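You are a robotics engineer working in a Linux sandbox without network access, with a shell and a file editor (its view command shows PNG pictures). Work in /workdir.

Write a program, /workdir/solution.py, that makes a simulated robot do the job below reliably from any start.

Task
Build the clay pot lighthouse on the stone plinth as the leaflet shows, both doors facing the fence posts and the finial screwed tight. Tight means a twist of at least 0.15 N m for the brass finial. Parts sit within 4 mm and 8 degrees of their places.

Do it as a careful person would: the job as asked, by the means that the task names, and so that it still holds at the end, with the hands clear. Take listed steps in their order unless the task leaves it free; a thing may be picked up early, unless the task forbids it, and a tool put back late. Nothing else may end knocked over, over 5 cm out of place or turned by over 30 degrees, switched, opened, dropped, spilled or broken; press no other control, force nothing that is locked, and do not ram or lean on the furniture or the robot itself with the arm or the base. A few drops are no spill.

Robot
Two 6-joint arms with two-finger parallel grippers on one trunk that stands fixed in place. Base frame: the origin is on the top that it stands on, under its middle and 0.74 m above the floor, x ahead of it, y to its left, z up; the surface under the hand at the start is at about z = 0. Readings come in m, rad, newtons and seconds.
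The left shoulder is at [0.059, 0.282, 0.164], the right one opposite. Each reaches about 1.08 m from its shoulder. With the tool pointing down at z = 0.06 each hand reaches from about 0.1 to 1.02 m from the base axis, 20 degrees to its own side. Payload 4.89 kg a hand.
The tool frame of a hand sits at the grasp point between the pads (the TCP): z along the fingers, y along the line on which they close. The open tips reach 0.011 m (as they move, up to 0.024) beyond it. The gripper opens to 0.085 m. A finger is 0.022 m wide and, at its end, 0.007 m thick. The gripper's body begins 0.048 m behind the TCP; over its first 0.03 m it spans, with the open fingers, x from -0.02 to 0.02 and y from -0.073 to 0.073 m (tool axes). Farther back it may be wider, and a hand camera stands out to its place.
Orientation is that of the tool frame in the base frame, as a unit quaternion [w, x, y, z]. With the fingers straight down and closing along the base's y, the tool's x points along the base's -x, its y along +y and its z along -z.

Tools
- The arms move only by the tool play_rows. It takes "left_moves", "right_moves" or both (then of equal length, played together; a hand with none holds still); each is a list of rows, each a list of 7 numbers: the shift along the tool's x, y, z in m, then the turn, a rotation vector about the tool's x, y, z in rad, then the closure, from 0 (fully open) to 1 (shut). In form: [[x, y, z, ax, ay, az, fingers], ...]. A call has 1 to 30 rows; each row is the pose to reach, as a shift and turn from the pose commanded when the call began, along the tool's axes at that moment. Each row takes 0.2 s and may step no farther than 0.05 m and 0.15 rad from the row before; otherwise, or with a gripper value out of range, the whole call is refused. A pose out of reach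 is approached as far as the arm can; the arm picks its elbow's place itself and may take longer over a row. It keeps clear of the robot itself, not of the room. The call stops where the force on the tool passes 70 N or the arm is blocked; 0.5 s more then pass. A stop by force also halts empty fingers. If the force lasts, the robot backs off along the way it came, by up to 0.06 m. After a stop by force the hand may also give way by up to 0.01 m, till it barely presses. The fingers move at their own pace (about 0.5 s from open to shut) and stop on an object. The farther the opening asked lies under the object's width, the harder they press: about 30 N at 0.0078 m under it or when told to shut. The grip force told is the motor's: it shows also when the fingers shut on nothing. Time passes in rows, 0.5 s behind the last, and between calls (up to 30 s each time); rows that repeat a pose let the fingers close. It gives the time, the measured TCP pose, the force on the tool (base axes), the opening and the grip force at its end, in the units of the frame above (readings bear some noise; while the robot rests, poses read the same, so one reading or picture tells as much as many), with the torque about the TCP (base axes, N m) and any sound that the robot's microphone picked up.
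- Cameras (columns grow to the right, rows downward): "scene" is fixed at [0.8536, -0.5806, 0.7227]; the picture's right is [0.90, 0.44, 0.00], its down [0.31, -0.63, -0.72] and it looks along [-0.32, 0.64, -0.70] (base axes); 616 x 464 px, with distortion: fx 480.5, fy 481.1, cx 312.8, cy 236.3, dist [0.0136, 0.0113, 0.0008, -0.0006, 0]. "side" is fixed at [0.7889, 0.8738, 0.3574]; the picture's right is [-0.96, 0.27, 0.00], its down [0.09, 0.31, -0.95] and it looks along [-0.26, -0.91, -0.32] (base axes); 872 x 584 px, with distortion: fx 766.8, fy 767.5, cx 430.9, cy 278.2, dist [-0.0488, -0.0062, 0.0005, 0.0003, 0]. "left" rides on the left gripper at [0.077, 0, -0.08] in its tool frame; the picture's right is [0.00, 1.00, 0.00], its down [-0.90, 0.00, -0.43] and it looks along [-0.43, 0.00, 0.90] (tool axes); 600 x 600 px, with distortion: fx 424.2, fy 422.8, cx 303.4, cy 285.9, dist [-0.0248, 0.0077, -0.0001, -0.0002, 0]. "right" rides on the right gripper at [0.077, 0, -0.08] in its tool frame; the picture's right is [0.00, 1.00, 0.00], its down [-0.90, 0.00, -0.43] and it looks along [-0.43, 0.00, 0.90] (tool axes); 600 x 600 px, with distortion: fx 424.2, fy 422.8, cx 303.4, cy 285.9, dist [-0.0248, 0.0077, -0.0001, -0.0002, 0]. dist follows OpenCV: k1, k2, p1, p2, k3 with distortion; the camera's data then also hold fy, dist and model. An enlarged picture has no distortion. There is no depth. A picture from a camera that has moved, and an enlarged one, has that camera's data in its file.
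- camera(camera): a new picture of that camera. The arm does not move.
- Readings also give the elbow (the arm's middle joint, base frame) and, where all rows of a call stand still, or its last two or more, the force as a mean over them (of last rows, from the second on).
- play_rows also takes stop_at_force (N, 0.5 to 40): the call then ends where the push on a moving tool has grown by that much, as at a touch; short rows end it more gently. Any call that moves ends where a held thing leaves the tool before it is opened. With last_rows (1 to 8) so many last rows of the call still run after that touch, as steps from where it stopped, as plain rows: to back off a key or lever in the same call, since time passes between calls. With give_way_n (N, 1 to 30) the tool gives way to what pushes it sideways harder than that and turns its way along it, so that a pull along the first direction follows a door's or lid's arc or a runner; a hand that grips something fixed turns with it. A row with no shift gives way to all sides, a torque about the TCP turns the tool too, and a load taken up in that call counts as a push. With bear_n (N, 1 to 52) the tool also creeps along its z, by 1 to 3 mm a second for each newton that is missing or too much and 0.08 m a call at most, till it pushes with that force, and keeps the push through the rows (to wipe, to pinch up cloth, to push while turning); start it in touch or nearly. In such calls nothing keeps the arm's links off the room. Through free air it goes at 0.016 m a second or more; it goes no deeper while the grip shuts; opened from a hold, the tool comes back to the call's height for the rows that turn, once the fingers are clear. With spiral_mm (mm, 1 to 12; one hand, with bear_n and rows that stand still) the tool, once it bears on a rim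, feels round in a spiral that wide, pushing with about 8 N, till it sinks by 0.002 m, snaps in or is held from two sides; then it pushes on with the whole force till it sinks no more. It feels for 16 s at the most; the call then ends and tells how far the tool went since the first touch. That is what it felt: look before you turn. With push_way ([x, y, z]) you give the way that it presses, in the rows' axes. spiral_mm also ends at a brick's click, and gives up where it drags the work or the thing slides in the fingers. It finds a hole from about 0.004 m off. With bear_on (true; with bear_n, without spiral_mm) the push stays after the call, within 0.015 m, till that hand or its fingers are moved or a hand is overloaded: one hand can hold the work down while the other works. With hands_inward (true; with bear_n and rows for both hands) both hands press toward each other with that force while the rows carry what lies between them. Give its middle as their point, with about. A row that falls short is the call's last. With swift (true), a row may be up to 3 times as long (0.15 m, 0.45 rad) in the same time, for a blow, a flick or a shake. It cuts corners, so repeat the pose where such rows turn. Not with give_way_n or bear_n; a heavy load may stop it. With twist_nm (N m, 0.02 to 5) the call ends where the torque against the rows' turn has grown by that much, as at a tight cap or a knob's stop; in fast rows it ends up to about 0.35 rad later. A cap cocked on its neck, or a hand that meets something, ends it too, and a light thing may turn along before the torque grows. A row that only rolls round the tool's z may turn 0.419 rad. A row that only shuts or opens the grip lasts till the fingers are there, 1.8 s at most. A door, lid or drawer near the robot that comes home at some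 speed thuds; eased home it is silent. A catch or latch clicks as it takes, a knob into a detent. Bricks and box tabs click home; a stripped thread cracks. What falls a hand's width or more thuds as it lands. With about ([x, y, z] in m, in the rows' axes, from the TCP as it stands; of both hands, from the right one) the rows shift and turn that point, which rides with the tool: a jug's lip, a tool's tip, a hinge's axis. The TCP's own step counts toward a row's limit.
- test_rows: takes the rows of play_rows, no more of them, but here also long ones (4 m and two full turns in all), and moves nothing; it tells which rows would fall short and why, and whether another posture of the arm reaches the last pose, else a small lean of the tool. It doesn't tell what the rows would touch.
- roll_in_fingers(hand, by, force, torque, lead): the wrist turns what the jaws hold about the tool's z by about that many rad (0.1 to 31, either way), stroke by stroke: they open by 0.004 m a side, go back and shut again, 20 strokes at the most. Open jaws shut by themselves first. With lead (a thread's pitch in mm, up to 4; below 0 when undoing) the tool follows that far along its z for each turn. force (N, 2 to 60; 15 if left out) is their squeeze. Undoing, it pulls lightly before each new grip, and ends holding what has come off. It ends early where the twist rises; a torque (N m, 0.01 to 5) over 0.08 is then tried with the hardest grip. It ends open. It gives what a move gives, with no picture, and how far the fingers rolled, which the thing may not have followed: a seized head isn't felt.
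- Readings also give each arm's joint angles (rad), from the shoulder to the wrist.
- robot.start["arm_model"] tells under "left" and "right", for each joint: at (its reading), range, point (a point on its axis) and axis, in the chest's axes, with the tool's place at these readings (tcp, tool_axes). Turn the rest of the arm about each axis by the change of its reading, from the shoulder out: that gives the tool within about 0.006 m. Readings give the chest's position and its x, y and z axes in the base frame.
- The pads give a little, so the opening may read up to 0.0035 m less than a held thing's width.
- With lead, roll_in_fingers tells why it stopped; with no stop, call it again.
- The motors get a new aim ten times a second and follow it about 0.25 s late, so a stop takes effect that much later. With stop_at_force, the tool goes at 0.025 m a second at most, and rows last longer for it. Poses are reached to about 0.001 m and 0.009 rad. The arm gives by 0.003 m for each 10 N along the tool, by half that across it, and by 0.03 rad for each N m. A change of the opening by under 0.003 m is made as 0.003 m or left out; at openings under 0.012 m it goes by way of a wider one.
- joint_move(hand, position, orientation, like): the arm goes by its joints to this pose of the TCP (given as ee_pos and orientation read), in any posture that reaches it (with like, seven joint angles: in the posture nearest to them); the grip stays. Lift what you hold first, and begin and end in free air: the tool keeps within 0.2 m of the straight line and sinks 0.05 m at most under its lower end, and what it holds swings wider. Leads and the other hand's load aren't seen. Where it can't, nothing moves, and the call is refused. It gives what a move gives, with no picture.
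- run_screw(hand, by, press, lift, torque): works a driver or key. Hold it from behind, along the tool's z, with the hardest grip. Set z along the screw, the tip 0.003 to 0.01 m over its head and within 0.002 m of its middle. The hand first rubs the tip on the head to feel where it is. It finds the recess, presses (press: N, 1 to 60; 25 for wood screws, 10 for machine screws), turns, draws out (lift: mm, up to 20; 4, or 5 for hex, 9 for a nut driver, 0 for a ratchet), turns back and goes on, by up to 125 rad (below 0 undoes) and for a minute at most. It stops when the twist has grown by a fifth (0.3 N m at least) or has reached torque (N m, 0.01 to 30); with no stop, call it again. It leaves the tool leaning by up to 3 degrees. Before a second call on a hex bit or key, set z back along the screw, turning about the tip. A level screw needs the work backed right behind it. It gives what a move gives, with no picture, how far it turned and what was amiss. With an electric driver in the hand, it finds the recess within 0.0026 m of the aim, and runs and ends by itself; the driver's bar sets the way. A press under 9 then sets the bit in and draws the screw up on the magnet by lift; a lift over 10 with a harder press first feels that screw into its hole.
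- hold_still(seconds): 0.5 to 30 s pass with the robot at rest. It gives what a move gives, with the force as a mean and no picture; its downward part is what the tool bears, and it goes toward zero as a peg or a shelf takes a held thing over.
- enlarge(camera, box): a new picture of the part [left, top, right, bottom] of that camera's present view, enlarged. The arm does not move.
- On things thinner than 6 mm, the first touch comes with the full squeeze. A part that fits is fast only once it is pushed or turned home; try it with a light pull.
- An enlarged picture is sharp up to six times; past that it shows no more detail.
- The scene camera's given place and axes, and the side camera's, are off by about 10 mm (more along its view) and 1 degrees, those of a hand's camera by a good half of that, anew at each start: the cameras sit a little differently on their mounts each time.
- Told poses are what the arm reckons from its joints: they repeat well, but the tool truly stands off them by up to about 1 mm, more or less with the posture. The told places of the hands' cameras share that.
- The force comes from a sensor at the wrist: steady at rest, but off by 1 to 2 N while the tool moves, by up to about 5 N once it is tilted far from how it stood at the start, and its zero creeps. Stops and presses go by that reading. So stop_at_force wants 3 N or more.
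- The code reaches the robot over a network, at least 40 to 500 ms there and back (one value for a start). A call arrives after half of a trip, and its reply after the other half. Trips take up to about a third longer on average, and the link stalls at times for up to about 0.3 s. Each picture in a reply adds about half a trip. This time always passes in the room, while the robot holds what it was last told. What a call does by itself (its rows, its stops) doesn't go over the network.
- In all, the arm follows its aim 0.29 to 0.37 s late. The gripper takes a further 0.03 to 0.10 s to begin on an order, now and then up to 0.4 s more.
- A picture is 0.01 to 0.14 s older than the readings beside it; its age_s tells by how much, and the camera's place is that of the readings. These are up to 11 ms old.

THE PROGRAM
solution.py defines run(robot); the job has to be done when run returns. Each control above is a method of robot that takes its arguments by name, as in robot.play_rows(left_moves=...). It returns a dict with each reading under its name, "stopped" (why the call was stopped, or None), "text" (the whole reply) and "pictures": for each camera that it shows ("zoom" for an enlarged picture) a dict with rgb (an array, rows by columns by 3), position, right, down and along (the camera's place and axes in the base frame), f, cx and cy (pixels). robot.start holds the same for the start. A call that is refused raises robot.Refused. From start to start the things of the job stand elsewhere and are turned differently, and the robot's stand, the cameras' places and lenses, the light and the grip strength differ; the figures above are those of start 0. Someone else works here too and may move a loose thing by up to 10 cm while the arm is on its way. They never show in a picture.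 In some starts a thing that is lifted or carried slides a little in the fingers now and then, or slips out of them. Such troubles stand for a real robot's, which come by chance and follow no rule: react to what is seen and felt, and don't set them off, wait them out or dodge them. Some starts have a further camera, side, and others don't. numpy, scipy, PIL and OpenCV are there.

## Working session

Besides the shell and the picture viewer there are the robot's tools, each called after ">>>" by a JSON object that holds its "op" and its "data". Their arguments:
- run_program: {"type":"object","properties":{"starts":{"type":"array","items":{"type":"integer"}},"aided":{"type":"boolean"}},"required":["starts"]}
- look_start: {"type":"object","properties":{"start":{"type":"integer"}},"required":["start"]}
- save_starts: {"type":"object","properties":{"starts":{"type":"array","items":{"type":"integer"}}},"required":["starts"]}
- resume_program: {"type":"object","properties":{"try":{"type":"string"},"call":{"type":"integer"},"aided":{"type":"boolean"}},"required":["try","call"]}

Start 0 reads:
time: 0.0
left_ee_pos: [0.5427, 0.2819, 0.3313]
left_orientation: [0.0, 0.0, 1.0, 0.0]
left_contact_force: [0.0, 0.0, 0.0]
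left_wrist_torque: [0.0, 0.0, 0.0]
left_width: 0.0851
left_grasp_force: 0.2
left_joint angles: [0.009, -0.019, 0.0, 1.628, 1.611, 1.571, 0.007]
left_elbow: [0.052, 0.413, 0.5891]
right_ee_pos: [0.525, -0.1983, 0.322]
right_orientation: [0.0, 0.001, 1.0, 0.0]
right_contact_force: [0.0, 0.0, 0.0]
right_wrist_torque: [0.0, 0.0, 0.0]
right_width: 0.0851
right_grasp_force: 0.0
right_joint angles: [0.182, 0.014, 0.0, 1.621, 1.635, 1.571, 0.183]
right_elbow: [0.064, -0.412, 0.589]
chest position: [-0.0001, 0.0001, 0.1641]
chest axes: [[1.0, -0.0002, 0.0], [0.0002, 1.0, 0.0], [0.0, 0.0, 1.0]]
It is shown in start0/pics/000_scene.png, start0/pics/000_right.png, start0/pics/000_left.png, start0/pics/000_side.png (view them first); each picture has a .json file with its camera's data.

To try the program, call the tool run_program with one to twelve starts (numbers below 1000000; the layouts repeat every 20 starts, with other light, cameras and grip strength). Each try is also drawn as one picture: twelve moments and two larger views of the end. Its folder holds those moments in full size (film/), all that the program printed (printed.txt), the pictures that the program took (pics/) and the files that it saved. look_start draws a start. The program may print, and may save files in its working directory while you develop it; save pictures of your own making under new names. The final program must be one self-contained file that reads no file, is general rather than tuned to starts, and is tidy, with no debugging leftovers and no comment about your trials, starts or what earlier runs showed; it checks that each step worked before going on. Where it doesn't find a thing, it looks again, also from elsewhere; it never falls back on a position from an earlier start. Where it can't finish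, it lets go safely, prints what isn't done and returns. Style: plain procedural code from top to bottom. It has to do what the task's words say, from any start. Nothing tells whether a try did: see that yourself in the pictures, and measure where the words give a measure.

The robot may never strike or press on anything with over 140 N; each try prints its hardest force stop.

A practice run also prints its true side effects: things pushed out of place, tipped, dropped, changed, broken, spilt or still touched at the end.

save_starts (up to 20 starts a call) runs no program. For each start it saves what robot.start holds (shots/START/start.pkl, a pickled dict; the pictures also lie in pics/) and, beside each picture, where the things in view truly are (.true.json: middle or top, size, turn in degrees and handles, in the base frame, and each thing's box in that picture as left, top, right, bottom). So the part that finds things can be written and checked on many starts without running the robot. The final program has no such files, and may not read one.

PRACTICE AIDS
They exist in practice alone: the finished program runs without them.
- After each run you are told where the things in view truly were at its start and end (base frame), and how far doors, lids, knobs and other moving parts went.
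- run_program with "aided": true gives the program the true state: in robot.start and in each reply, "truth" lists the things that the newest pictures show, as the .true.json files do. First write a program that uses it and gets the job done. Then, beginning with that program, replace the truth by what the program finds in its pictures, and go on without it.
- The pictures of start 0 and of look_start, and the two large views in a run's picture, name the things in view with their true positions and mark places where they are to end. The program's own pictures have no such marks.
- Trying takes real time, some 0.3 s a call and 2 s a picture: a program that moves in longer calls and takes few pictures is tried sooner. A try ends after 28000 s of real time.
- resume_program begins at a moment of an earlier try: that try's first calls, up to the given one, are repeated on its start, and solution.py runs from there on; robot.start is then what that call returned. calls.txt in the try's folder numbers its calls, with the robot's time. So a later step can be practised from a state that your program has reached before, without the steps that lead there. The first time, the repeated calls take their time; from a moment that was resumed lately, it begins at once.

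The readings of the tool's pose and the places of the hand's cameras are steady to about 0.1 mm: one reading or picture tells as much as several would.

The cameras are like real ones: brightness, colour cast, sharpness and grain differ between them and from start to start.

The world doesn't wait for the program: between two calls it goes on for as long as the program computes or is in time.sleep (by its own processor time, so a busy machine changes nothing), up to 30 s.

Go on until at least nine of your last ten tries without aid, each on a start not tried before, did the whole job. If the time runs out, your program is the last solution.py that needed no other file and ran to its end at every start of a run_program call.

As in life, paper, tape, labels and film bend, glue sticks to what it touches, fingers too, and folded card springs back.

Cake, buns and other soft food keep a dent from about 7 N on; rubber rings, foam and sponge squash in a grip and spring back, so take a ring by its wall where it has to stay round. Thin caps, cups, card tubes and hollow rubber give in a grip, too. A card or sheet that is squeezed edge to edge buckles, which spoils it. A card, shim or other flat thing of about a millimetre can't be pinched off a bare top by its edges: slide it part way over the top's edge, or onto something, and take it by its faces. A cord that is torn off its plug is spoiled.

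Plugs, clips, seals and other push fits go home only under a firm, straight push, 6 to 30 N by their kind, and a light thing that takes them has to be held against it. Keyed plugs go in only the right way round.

```bash
cd /workdir; ls -laR . | head -50; cat start0/pics/*.json; nproc; free -g; python3 -c "import cv2, scipy, numpy; print(cv2.__version__, scipy.__version__, numpy.__version__)"; pip list 2>/dev/null
```

```text
.:
total 16
drwxr-xr-x  4 agent agent 4096 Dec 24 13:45 .
drwxr-xr-x 22 root  root  4096 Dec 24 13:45 ..
drwxr-xr-x  2 agent agent 4096 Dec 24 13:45 pics
drwxr-xr-x  3 agent agent 4096 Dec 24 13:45 start0

./pics:
total 8
drwxr-xr-x 2 agent agent 4096 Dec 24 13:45 .
drwxr-xr-x 4 agent agent 4096 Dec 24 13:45 ..

./start0:
total 12
drwxr-xr-x 3 agent agent 4096 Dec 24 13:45 .
drwxr-xr-x 4 agent agent 4096 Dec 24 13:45 ..
drwxr-xr-x 2 agent agent 4096 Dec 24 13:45 pics

./start0/pics:
total 2076
drwxr-xr-x 2 agent agent   4096 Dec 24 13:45 .
drwxr-xr-x 3 agent agent   4096 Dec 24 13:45 ..
-rw-r--r-- 1 agent agent    276 Jan  1  1970 000_left.json
-rw-r--r-- 1 agent agent 388508 Jan  1  1970 000_left.png
-rw-r--r-- 1 agent agent    277 Jan  1  1970 000_right.json
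-rw-r--r-- 1 agent agent 508818 Jan  1  1970 000_right.png
-rw-r--r-- 1 agent agent    276 Jan  1  1970 000_scene.json
-rw-r--r-- 1 agent agent 417720 Jan  1  1970 000_scene.png
-rw-r--r-- 1 agent agent    276 Jan  1  1970 000_side.json
-rw-r--r-- 1 agent agent 778431 Jan  1  1970 000_side.png
{"position": [0.466, 0.2809, 0.4097], "right": [0.0019, 1.0, -0.0007], "down": [0.9026, -0.0014, 0.4306], "along": [0.4306, -0.0015, -0.9026], "f": 424.2, "cx": 303.4, "cy": 285.9, "fy": 422.8, "dist": [-0.0248, 0.0077, -0.0001, -0.0002, 0], "model": "radial", "age_s": 0.049}{"position": [0.4478, -0.1979, 0.4023], "right": [0.0026, 1.0, 0.0004], "down": [0.9025, -0.0025, 0.4307], "along": [0.4307, -0.0007, -0.9025], "f": 424.2, "cx": 303.4, "cy": 285.9, "fy": 422.8, "dist": [-0.0248, 0.0077, -0.0001, -0.0002, 0], "model": "radial", "age_s": 0.044}{"position": [0.8536, -0.5806, 0.7227], "right": [0.8972, 0.4415, 0.0], "down": [0.3081, -0.6261, -0.7163], "along": [-0.3163, 0.6427, -0.6978], "f": 480.5, "cx": 312.8, "cy": 236.3, "fy": 481.1, "dist": [0.0136, 0.0113, 0.0008, -0.0006, 0], "model": "radial", "age_s": 0.094}{"position": [0.7889, 0.8738, 0.3574], "right": [-0.9621, 0.2728, 0.0], "down": [0.088, 0.3103, -0.9466], "along": [-0.2582, -0.9107, -0.3225], "f": 766.8, "cx": 430.9, "cy": 278.2, "fy": 767.5, "dist": [-0.0488, -0.0062, 0.0005, 0.0003, 0], "model": "radial", "age_s": 0.102}2
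               total        used        free      shared  buff/cache   available
Mem:               3           0           3           0           0           3
Swap:              0           0           0
4.12.0 1.16.1 2.3.5
```

View /workdir/start0/pics/000_scene.png

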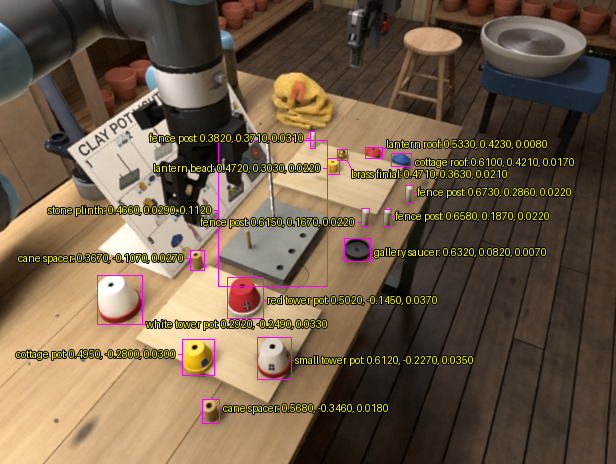

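View /workdir/start0/pics/000_right.png

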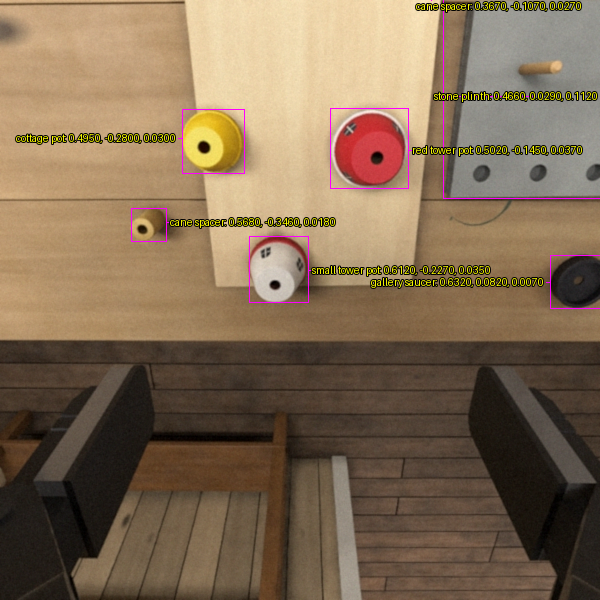

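View /workdir/start0/pics/000_left.png

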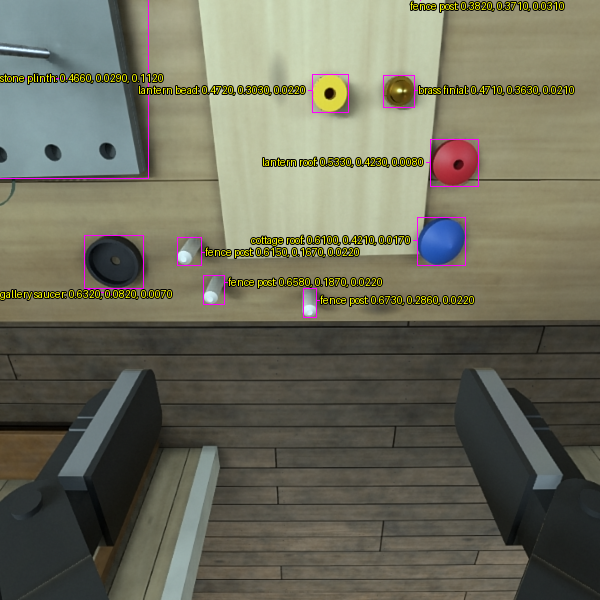

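View /workdir/start0/pics/000_side.png

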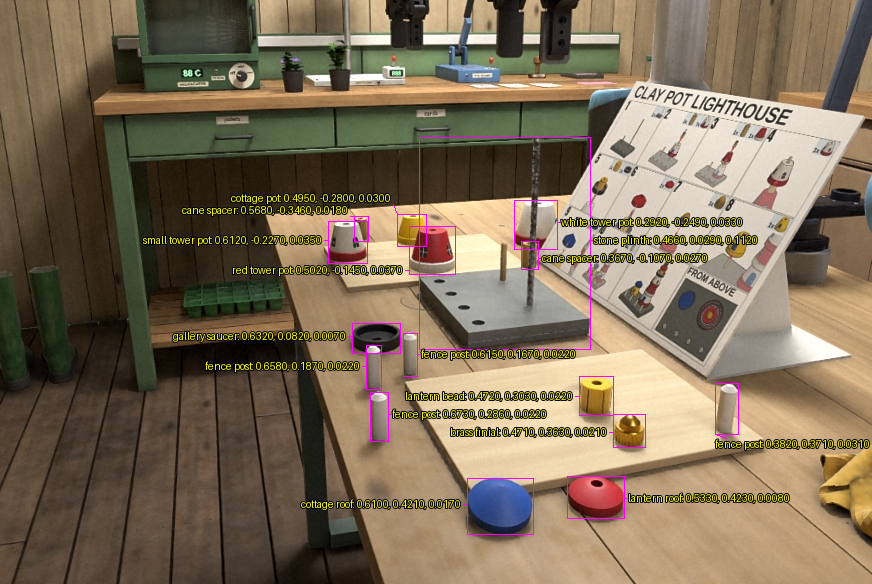

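>>> {"op": "save_starts", "data": {"starts": [0,1,2,3,4,5,6,7,8,9,10,11,12,13,14,15,16,17,18,19]}}

```text
shots/0: start.pkl, pics/000_scene.true.json, pics/000_right.true.json, pics/000_left.true.json, pics/000_side.true.json
shots/1: start.pkl, pics/000_scene.true.json, pics/000_right.true.json, pics/000_left.true.json, pics/000_side.true.json
shots/2: start.pkl, pics/000_scene.true.json, pics/000_right.true.json, pics/000_left.true.json, pics/000_side.true.json
shots/3: start.pkl, pics/000_scene.true.json, pics/000_right.true.json, pics/000_left.true.json, pics/000_side.true.json
shots/4: start.pkl, pics/000_scene.true.json, pics/000_right.true.json, pics/000_left.true.json, pics/000_side.true.json
shots/5: start.pkl, pics/000_scene.true.json, pics/000_right.true.json, pics/000_left.true.json, pics/000_side.true.json
shots/6: start.pkl, pics/000_scene.true.json, pics/000_right.true.json, pics/000_left.true.json, pics/000_side.true.json
shots/7: start.pkl, pics/000_scene.true.json, pics/000_right.true.json, pics/000_left.true.json, pics/000_side.true.json
shots/8: start.pkl, pics/000_scene.true.json, pics/000_right.true.json, pics/000_left.true.json, pics/000_side.true.json
shots/9: start.pkl, pics/000_scene.true.json, pics/000_right.true.json, pics/000_left.true.json, pics/000_side.true.json
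shots/10: start.pkl, pics/000_scene.true.json, pics/000_right.true.json, pics/000_left.true.json, pics/000_side.true.json
shots/11: start.pkl, pics/000_scene.true.json, pics/000_right.true.json, pics/000_left.true.json, pics/000_side.true.json
shots/12: start.pkl, pics/000_scene.true.json, pics/000_right.true.json, pics/000_left.true.json, pics/000_side.true.json
shots/13: start.pkl, pics/000_scene.true.json, pics/000_right.true.json, pics/000_left.true.json, pics/000_side.true.json
shots/14: start.pkl, pics/000_scene.true.json, pics/000_right.true.json, pics/000_left.true.json, pics/000_side.true.json
shots/15: start.pkl, pics/000_scene.true.json, pics/000_right.true.json, pics/000_left.true.json, pics/000_side.true.json
shots/16: start.pkl, pics/000_scene.true.json, pics/000_right.true.json, pics/000_left.true.json, pics/000_side.true.json
shots/17: start.pkl, pics/000_scene.true.json, pics/000_right.true.json, pics/000_left.true.json, pics/000_side.true.json
shots/18: start.pkl, pics/000_scene.true.json, pics/000_right.true.json, pics/000_left.true.json, pics/000_side.true.json
shots/19: start.pkl, pics/000_scene.true.json, pics/000_right.true.json, pics/000_left.true.json, pics/000_side.true.json
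```

```bash
cd /workdir; ls -R shots | head -60; cat shots/0/pics/*scene.true.json
```

```text
shots:
0
1
10
11
12
13
14
15
16
17
18
19
2
3
4
5
6
7
8
9

shots/0:
pics
start.pkl

shots/0/pics:
000_left.json
000_left.png
000_left.true.json
000_right.json
000_right.png
000_right.true.json
000_scene.json
000_scene.png
000_scene.true.json
000_side.json
000_side.png
000_side.true.json

shots/1:
pics
start.pkl

shots/1/pics:
000_left.json
000_left.png
000_left.true.json
000_right.json
000_right.png
000_right.true.json
000_scene.json
000_scene.png
000_scene.true.json
000_side.json
000_side.png
000_side.true.json

shots/10:
pics
{"time_s": 0.0, "things": [{"name": "stone plinth", "centre": [0.466, 0.029, 0.112], "size": [0.2, 0.15, 0.224], "yaw": 91.0, "tilt": 0, "foot_top_z": [0.0, 0.224], "box": [218, 140, 327, 286]}, {"name": "white tower pot", "centre": [0.292, -0.249, 0.033], "size": [0.076, 0.076, 0.066], "yaw": -128.0, "tilt": 0, "foot_top_z": [0.0, 0.066], "box": [97, 275, 142, 324]}, {"name": "cane spacer", "centre": [0.568, -0.346, 0.018], "size": [0.021, 0.021, 0.036], "yaw": -46.0, "tilt": 0, "foot_top_z": [0.0, 0.036], "box": [202, 399, 219, 423]}, {"name": "red tower pot", "centre": [0.502, -0.145, 0.037], "size": [0.066, 0.066, 0.055], "yaw": 91.0, "tilt": 0, "foot_top_z": [0.009, 0.064], "box": [227, 277, 263, 318]}, {"name": "cane spacer", "centre": [0.367, -0.107, 0.027], "size": [0.021, 0.021, 0.036], "yaw": -79.0, "tilt": 0, "foot_top_z": [0.009, 0.045], "box": [190, 250, 204, 270]}, {"name": "small tower pot", "centre": [0.612, -0.227, 0.035], "size": [0.058, 0.058, 0.051], "yaw": 69.0, "tilt": 0, "foot_top_z": [0.009, 0.06], "box": [257, 337, 291, 379]}, {"name": "gallery saucer", "centre": [0.632, 0.082, 0.007], "size": [0.055, 0.055, 0.014], "yaw": -144.0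, "tilt": 0, "foot_top_z": [0.0, 0.014], "box": [344, 238, 370, 261]}, {"name": "lantern bead", "centre": [0.472, 0.303, 0.022], "size": [0.028, 0.028, 0.026], "yaw": 91.0, "tilt": 0, "foot_top_z": [0.009, 0.035], "box": [327, 158, 339, 174]}, {"name": "lantern roof", "centre": [0.533, 0.423, 0.008], "size": [0.042, 0.042, 0.016], "yaw": 57.0, "tilt": 0, "foot_top_z": [0.0, 0.016], "box": [365, 147, 382, 158]}, {"name": "cottage pot", "centre": [0.495, -0.28, 0.03], "size": [0.052, 0.052, 0.042], "yaw": 72.0, "tilt": 0, "foot_top_z": [0.009, 0.051], "box": [182, 339, 214, 375]}, {"name": "cottage roof", "centre": [0.61, 0.421, 0.017], "size": [0.048, 0.048, 0.024], "yaw": 177.0, "tilt": 12, "foot_top_z": [0.0, 0.034], "box": [391, 153, 411, 166]}, {"name": "fence post", "centre": [0.382, 0.371, 0.031], "size": [0.014, 0.014, 0.044], "yaw": 17.0, "tilt": 0, "foot_top_z": [0.009, 0.053], "box": [310, 131, 315, 148]}, {"name": "fence post", "centre": [0.615, 0.167, 0.022], "size": [0.014, 0.014, 0.044], "yaw": 57.0, "tilt": 0, "foot_top_z": [0.0, 0.044], "box": [361, 208, 369, 226]}, {"name": "fence post", "centre": [0.673, 0.286, 0.022], "size": [0.014, 0.014, 0.044], "yaw": -18.0, "tilt": 0, "foot_top_z": [0.0, 0.044], "box": [405, 185, 413, 203]}, {"name": "fence post", "centre": [0.658, 0.187, 0.022], "size": [0.014, 0.014, 0.044], "yaw": -132.0, "tilt": 0, "foot_top_z": [0.0, 0.044], "box": [383, 209, 391, 226]}, {"name": "brass finial", "centre": [0.471, 0.363, 0.021], "size": [0.024, 0.024, 0.024], "yaw": 91.0, "tilt": 0, "foot_top_z": [0.009, 0.033], "box": [337, 149, 347, 160]}]}
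```

```bash
cd /workdir; cat > mont.py <<'E'
import sys
from PIL import Image, ImageDraw
def mont(files,out,cols,w=None,labels=None):
    ims=[Image.open(f).convert('RGB') if isinstance(f,str) else f for f in files]
    if w: ims=[i.resize((w,int(i.height*w/i.width)),Image.LANCZOS) for i in ims]
    W=max(i.width for i in ims);H=max(i.height for i in ims)
    rows=(len(ims)+cols-1)//cols
    M=Image.new('RGB',(W*cols,H*rows))
    d=ImageDraw.Draw(M)
    for k,i in enumerate(ims):
        M.paste(i,((k%cols)*W,(k//cols)*H))
        d.text(((k%cols)*W+3,(k//cols)*H+3),labels[k] if labels else (str(files[k])[-28:] if isinstance(files[k],str) else str(k)),fill=(255,255,0))
    M.save(out)
if __name__=='__main__':
    mont(sys.argv[4:],sys.argv[1],int(sys.argv[2]),int(sys.argv[3]) or None)
E
python3 mont.py /tmp/a.png 3 0 shots/{1,2,3,4,5,6,7,8,9}/pics/000_scene.png
python3 mont.py /tmp/b.png 3 0 shots/{10,11,12,13,14,15,16,17,18}/pics/000_scene.png
python3 - <<'E'
import pickle,json
s=pickle.load(open('shots/0/start.pkl','rb'))
for k,v in s.items():
    if k=='pictures':
        for c,p in v.items(): print(c,{a:(b if a!='rgb' else b.shape) for a,b in p.items()})
    else: print(k,repr(v)[:3000])
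E
```

```text
stopped None
text 'time: 0.0\nleft_ee_pos: [0.5427, 0.2819, 0.3313]\nleft_orientation: [0.0, 0.0, 1.0, 0.0]\nleft_contact_force: [0.0, 0.0, 0.0]\nleft_wrist_torque: [0.0, 0.0, 0.0]\nleft_width: 0.0851\nleft_grasp_force: 0.2\nleft_joint angles: [0.009, -0.019, 0.0, 1.628, 1.611, 1.571, 0.007]\nleft_elbow: [0.052, 0.413, 0.5891]\nright_ee_pos: [0.525, -0.1983, 0.322]\nright_orientation: [0.0, 0.001, 1.0, 0.0]\nright_contact_force: [0.0, 0.0, 0.0]\nright_wrist_torque: [0.0, 0.0, 0.0]\nright_width: 0.0851\nright_grasp_force: 0.0\nright_joint angles: [0.182, 0.014, 0.0, 1.621, 1.635, 1.571, 0.183]\nright_elbow: [0.064, -0.412, 0.589]\nchest position: [-0.0001, 0.0001, 0.1641]\nchest axes: [[1.0, -0.0002, 0.0], [0.0002, 1.0, 0.0], [0.0, 0.0, 1.0]]'
time 0.0
left_ee_pos [0.5427, 0.2819, 0.3313]
left_orientation [0.0, 0.0, 1.0, 0.0]
left_contact_force [0.0, 0.0, 0.0]
left_wrist_torque [0.0, 0.0, 0.0]
left_width 0.0851
left_grasp_force 0.2
left_joint angles [0.009, -0.019, 0.0, 1.628, 1.611, 1.571, 0.007]
left_elbow [0.052, 0.413, 0.5891]
right_ee_pos [0.525, -0.1983, 0.322]
right_orientation [0.0, 0.001, 1.0, 0.0]
right_contact_force [0.0, 0.0, 0.0]
right_wrist_torque [0.0, 0.0, 0.0]
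right_width 0.0851
right_grasp_force 0.0
right_joint angles [0.182, 0.014, 0.0, 1.621, 1.635, 1.571, 0.183]
right_elbow [0.064, -0.412, 0.589]
chest position [-0.0001, 0.0001, 0.1641]
chest axes [[1.0, -0.0002, 0.0], [0.0002, 1.0, 0.0], [0.0, 0.0, 1.0]]
scene {'position': array([ 0.8536, -0.5806,  0.7227]), 'right': array([0.8972, 0.4415, 0.    ]), 'down': array([ 0.3081, -0.6261, -0.7163]), 'along': array([-0.3163,  0.6427, -0.6978]), 'f': 480.5, 'cx': 312.8, 'cy': 236.3, 'fy': 481.1, 'dist': array([ 0.0136,  0.0113,  0.0008, -0.0006,  0.    ]), 'model': 'radial', 'age_s': 0.094, 'rgb': (464, 616, 3)}
right {'position': array([ 0.4478, -0.1979,  0.4023]), 'right': array([2.6e-03, 1.0e+00, 4.0e-04]), 'down': array([ 0.9025, -0.0025,  0.4307]), 'along': array([ 4.307e-01, -7.000e-04, -9.025e-01]), 'f': 424.2, 'cx': 303.4, 'cy': 285.9, 'fy': 422.8, 'dist': array([-0.0248,  0.0077, -0.0001, -0.0002,  0.    ]), 'model': 'radial', 'age_s': 0.044, 'rgb': (600, 600, 3)}
left {'position': array([0.466 , 0.2809, 0.4097]), 'right': array([ 1.9e-03,  1.0e+00, -7.0e-04]), 'down': array([ 0.9026, -0.0014,  0.4306]), 'along': array([ 0.4306, -0.0015, -0.9026]), 'f': 424.2, 'cx': 303.4, 'cy': 285.9, 'fy': 422.8, 'dist': array([-0.0248,  0.0077, -0.0001, -0.0002,  0.    ]), 'model': 'radial', 'age_s': 0.049, 'rgb': (600, 600, 3)}
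side {'position': array([0.7889, 0.8738, 0.3574]), 'right': array([-0.9621,  0.2728,  0.    ]), 'down': array([ 0.088 ,  0.3103, -0.9466]), 'along': array([-0.2582, -0.9107, -0.3225]), 'f': 766.8, 'cx': 430.9, 'cy': 278.2, 'fy': 767.5, 'dist': array([-0.0488, -0.0062,  0.0005,  0.0003,  0.    ]), 'model': 'radial', 'age_s': 0.102, 'rgb': (584, 872, 3)}
arm_model {'left': {'at': [0.00803, -0.01868, 0.0, 1.62909, 1.61059, 1.57045, 0.0075], 'range': [[-2.96706, 2.96706], [-1.65806, 1.95477], [0.0, 0.0], [0.03491, 2.86234], [-1.15192, 4.76475], [-2.96706, 2.96706], [-3.05433, 3.05433]], 'point': [[0.06, 0.42, 0.0], [0.0589, 0.282, 0.0], [0.0589, 0.282, 0.0], [0.052, 0.4131, 0.425], [0.4437, 0.4099, 0.4095], [0.4427, 0.2829, 0.4095], [0.5427, 0.2821, 0.3095]], 'axis': [[0.0, 0.0, -1.0], [0.008, 1.0, 0.0], [0.0, 0.0, 0.0], [0.008, 1.0, 0.0], [-0.008, -1.0, 0.0], [1.0, -0.008, 0.0003], [-0.0003, 0.0003, 1.0]], 'slides': [False, False, False, False, False, False, False], 'tcp': [0.5427, 0.2821, 0.1675], 'tool_axes': [[-1.0, 0.0004, -0.0003], [0.0004, 1.0, -0.0003], [0.0003, -0.0003, -1.0]]}, 'right': {'at': [0.18134, 0.01361, 0.0, 1.62141, 1.63555, 1.57027, 0.18239], 'range': [[-2.96706, 2.96706], [-1.65806, 1.95477], [0.0, 0.0], [0.03491, 2.86234], [-1.15192, 4.76475], [-2.96706, 2.96706], [-3.05433, 3.05433]], 'point': [[0.06, -0.42, 0.0], [0.0351, -0.2843, 0.0], [0.0351, -0.2843, 0.0], [0.0644, -0.4121, 0.425], [0.4492, -0.3415, 0.3999], [0.4263, -0.2166, 0.3999], [0.5247, -0.1985, 0.3]], 'axis': [[0.0, 0.0, 1.0], [-0.1804, 0.9836, 0.0], [0.0, 0.0, 0.0], [-0.1804, 0.9836, 0.0], [0.1804, -0.9836, 0.0], [-0.9836, -0.1804, -0.0007], [0.0006, 0.0006, -1.0]], 'slides': [False, False, False, False, False, False, False], 'tcp': [0.5248, -0.1984, 0.1579], 'tool_axes': [[-1.0, 0.0011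, -0.0006], [0.0011, 1.0, 0.0006], [0.0006, 0.0006, -1.0]]}}
```

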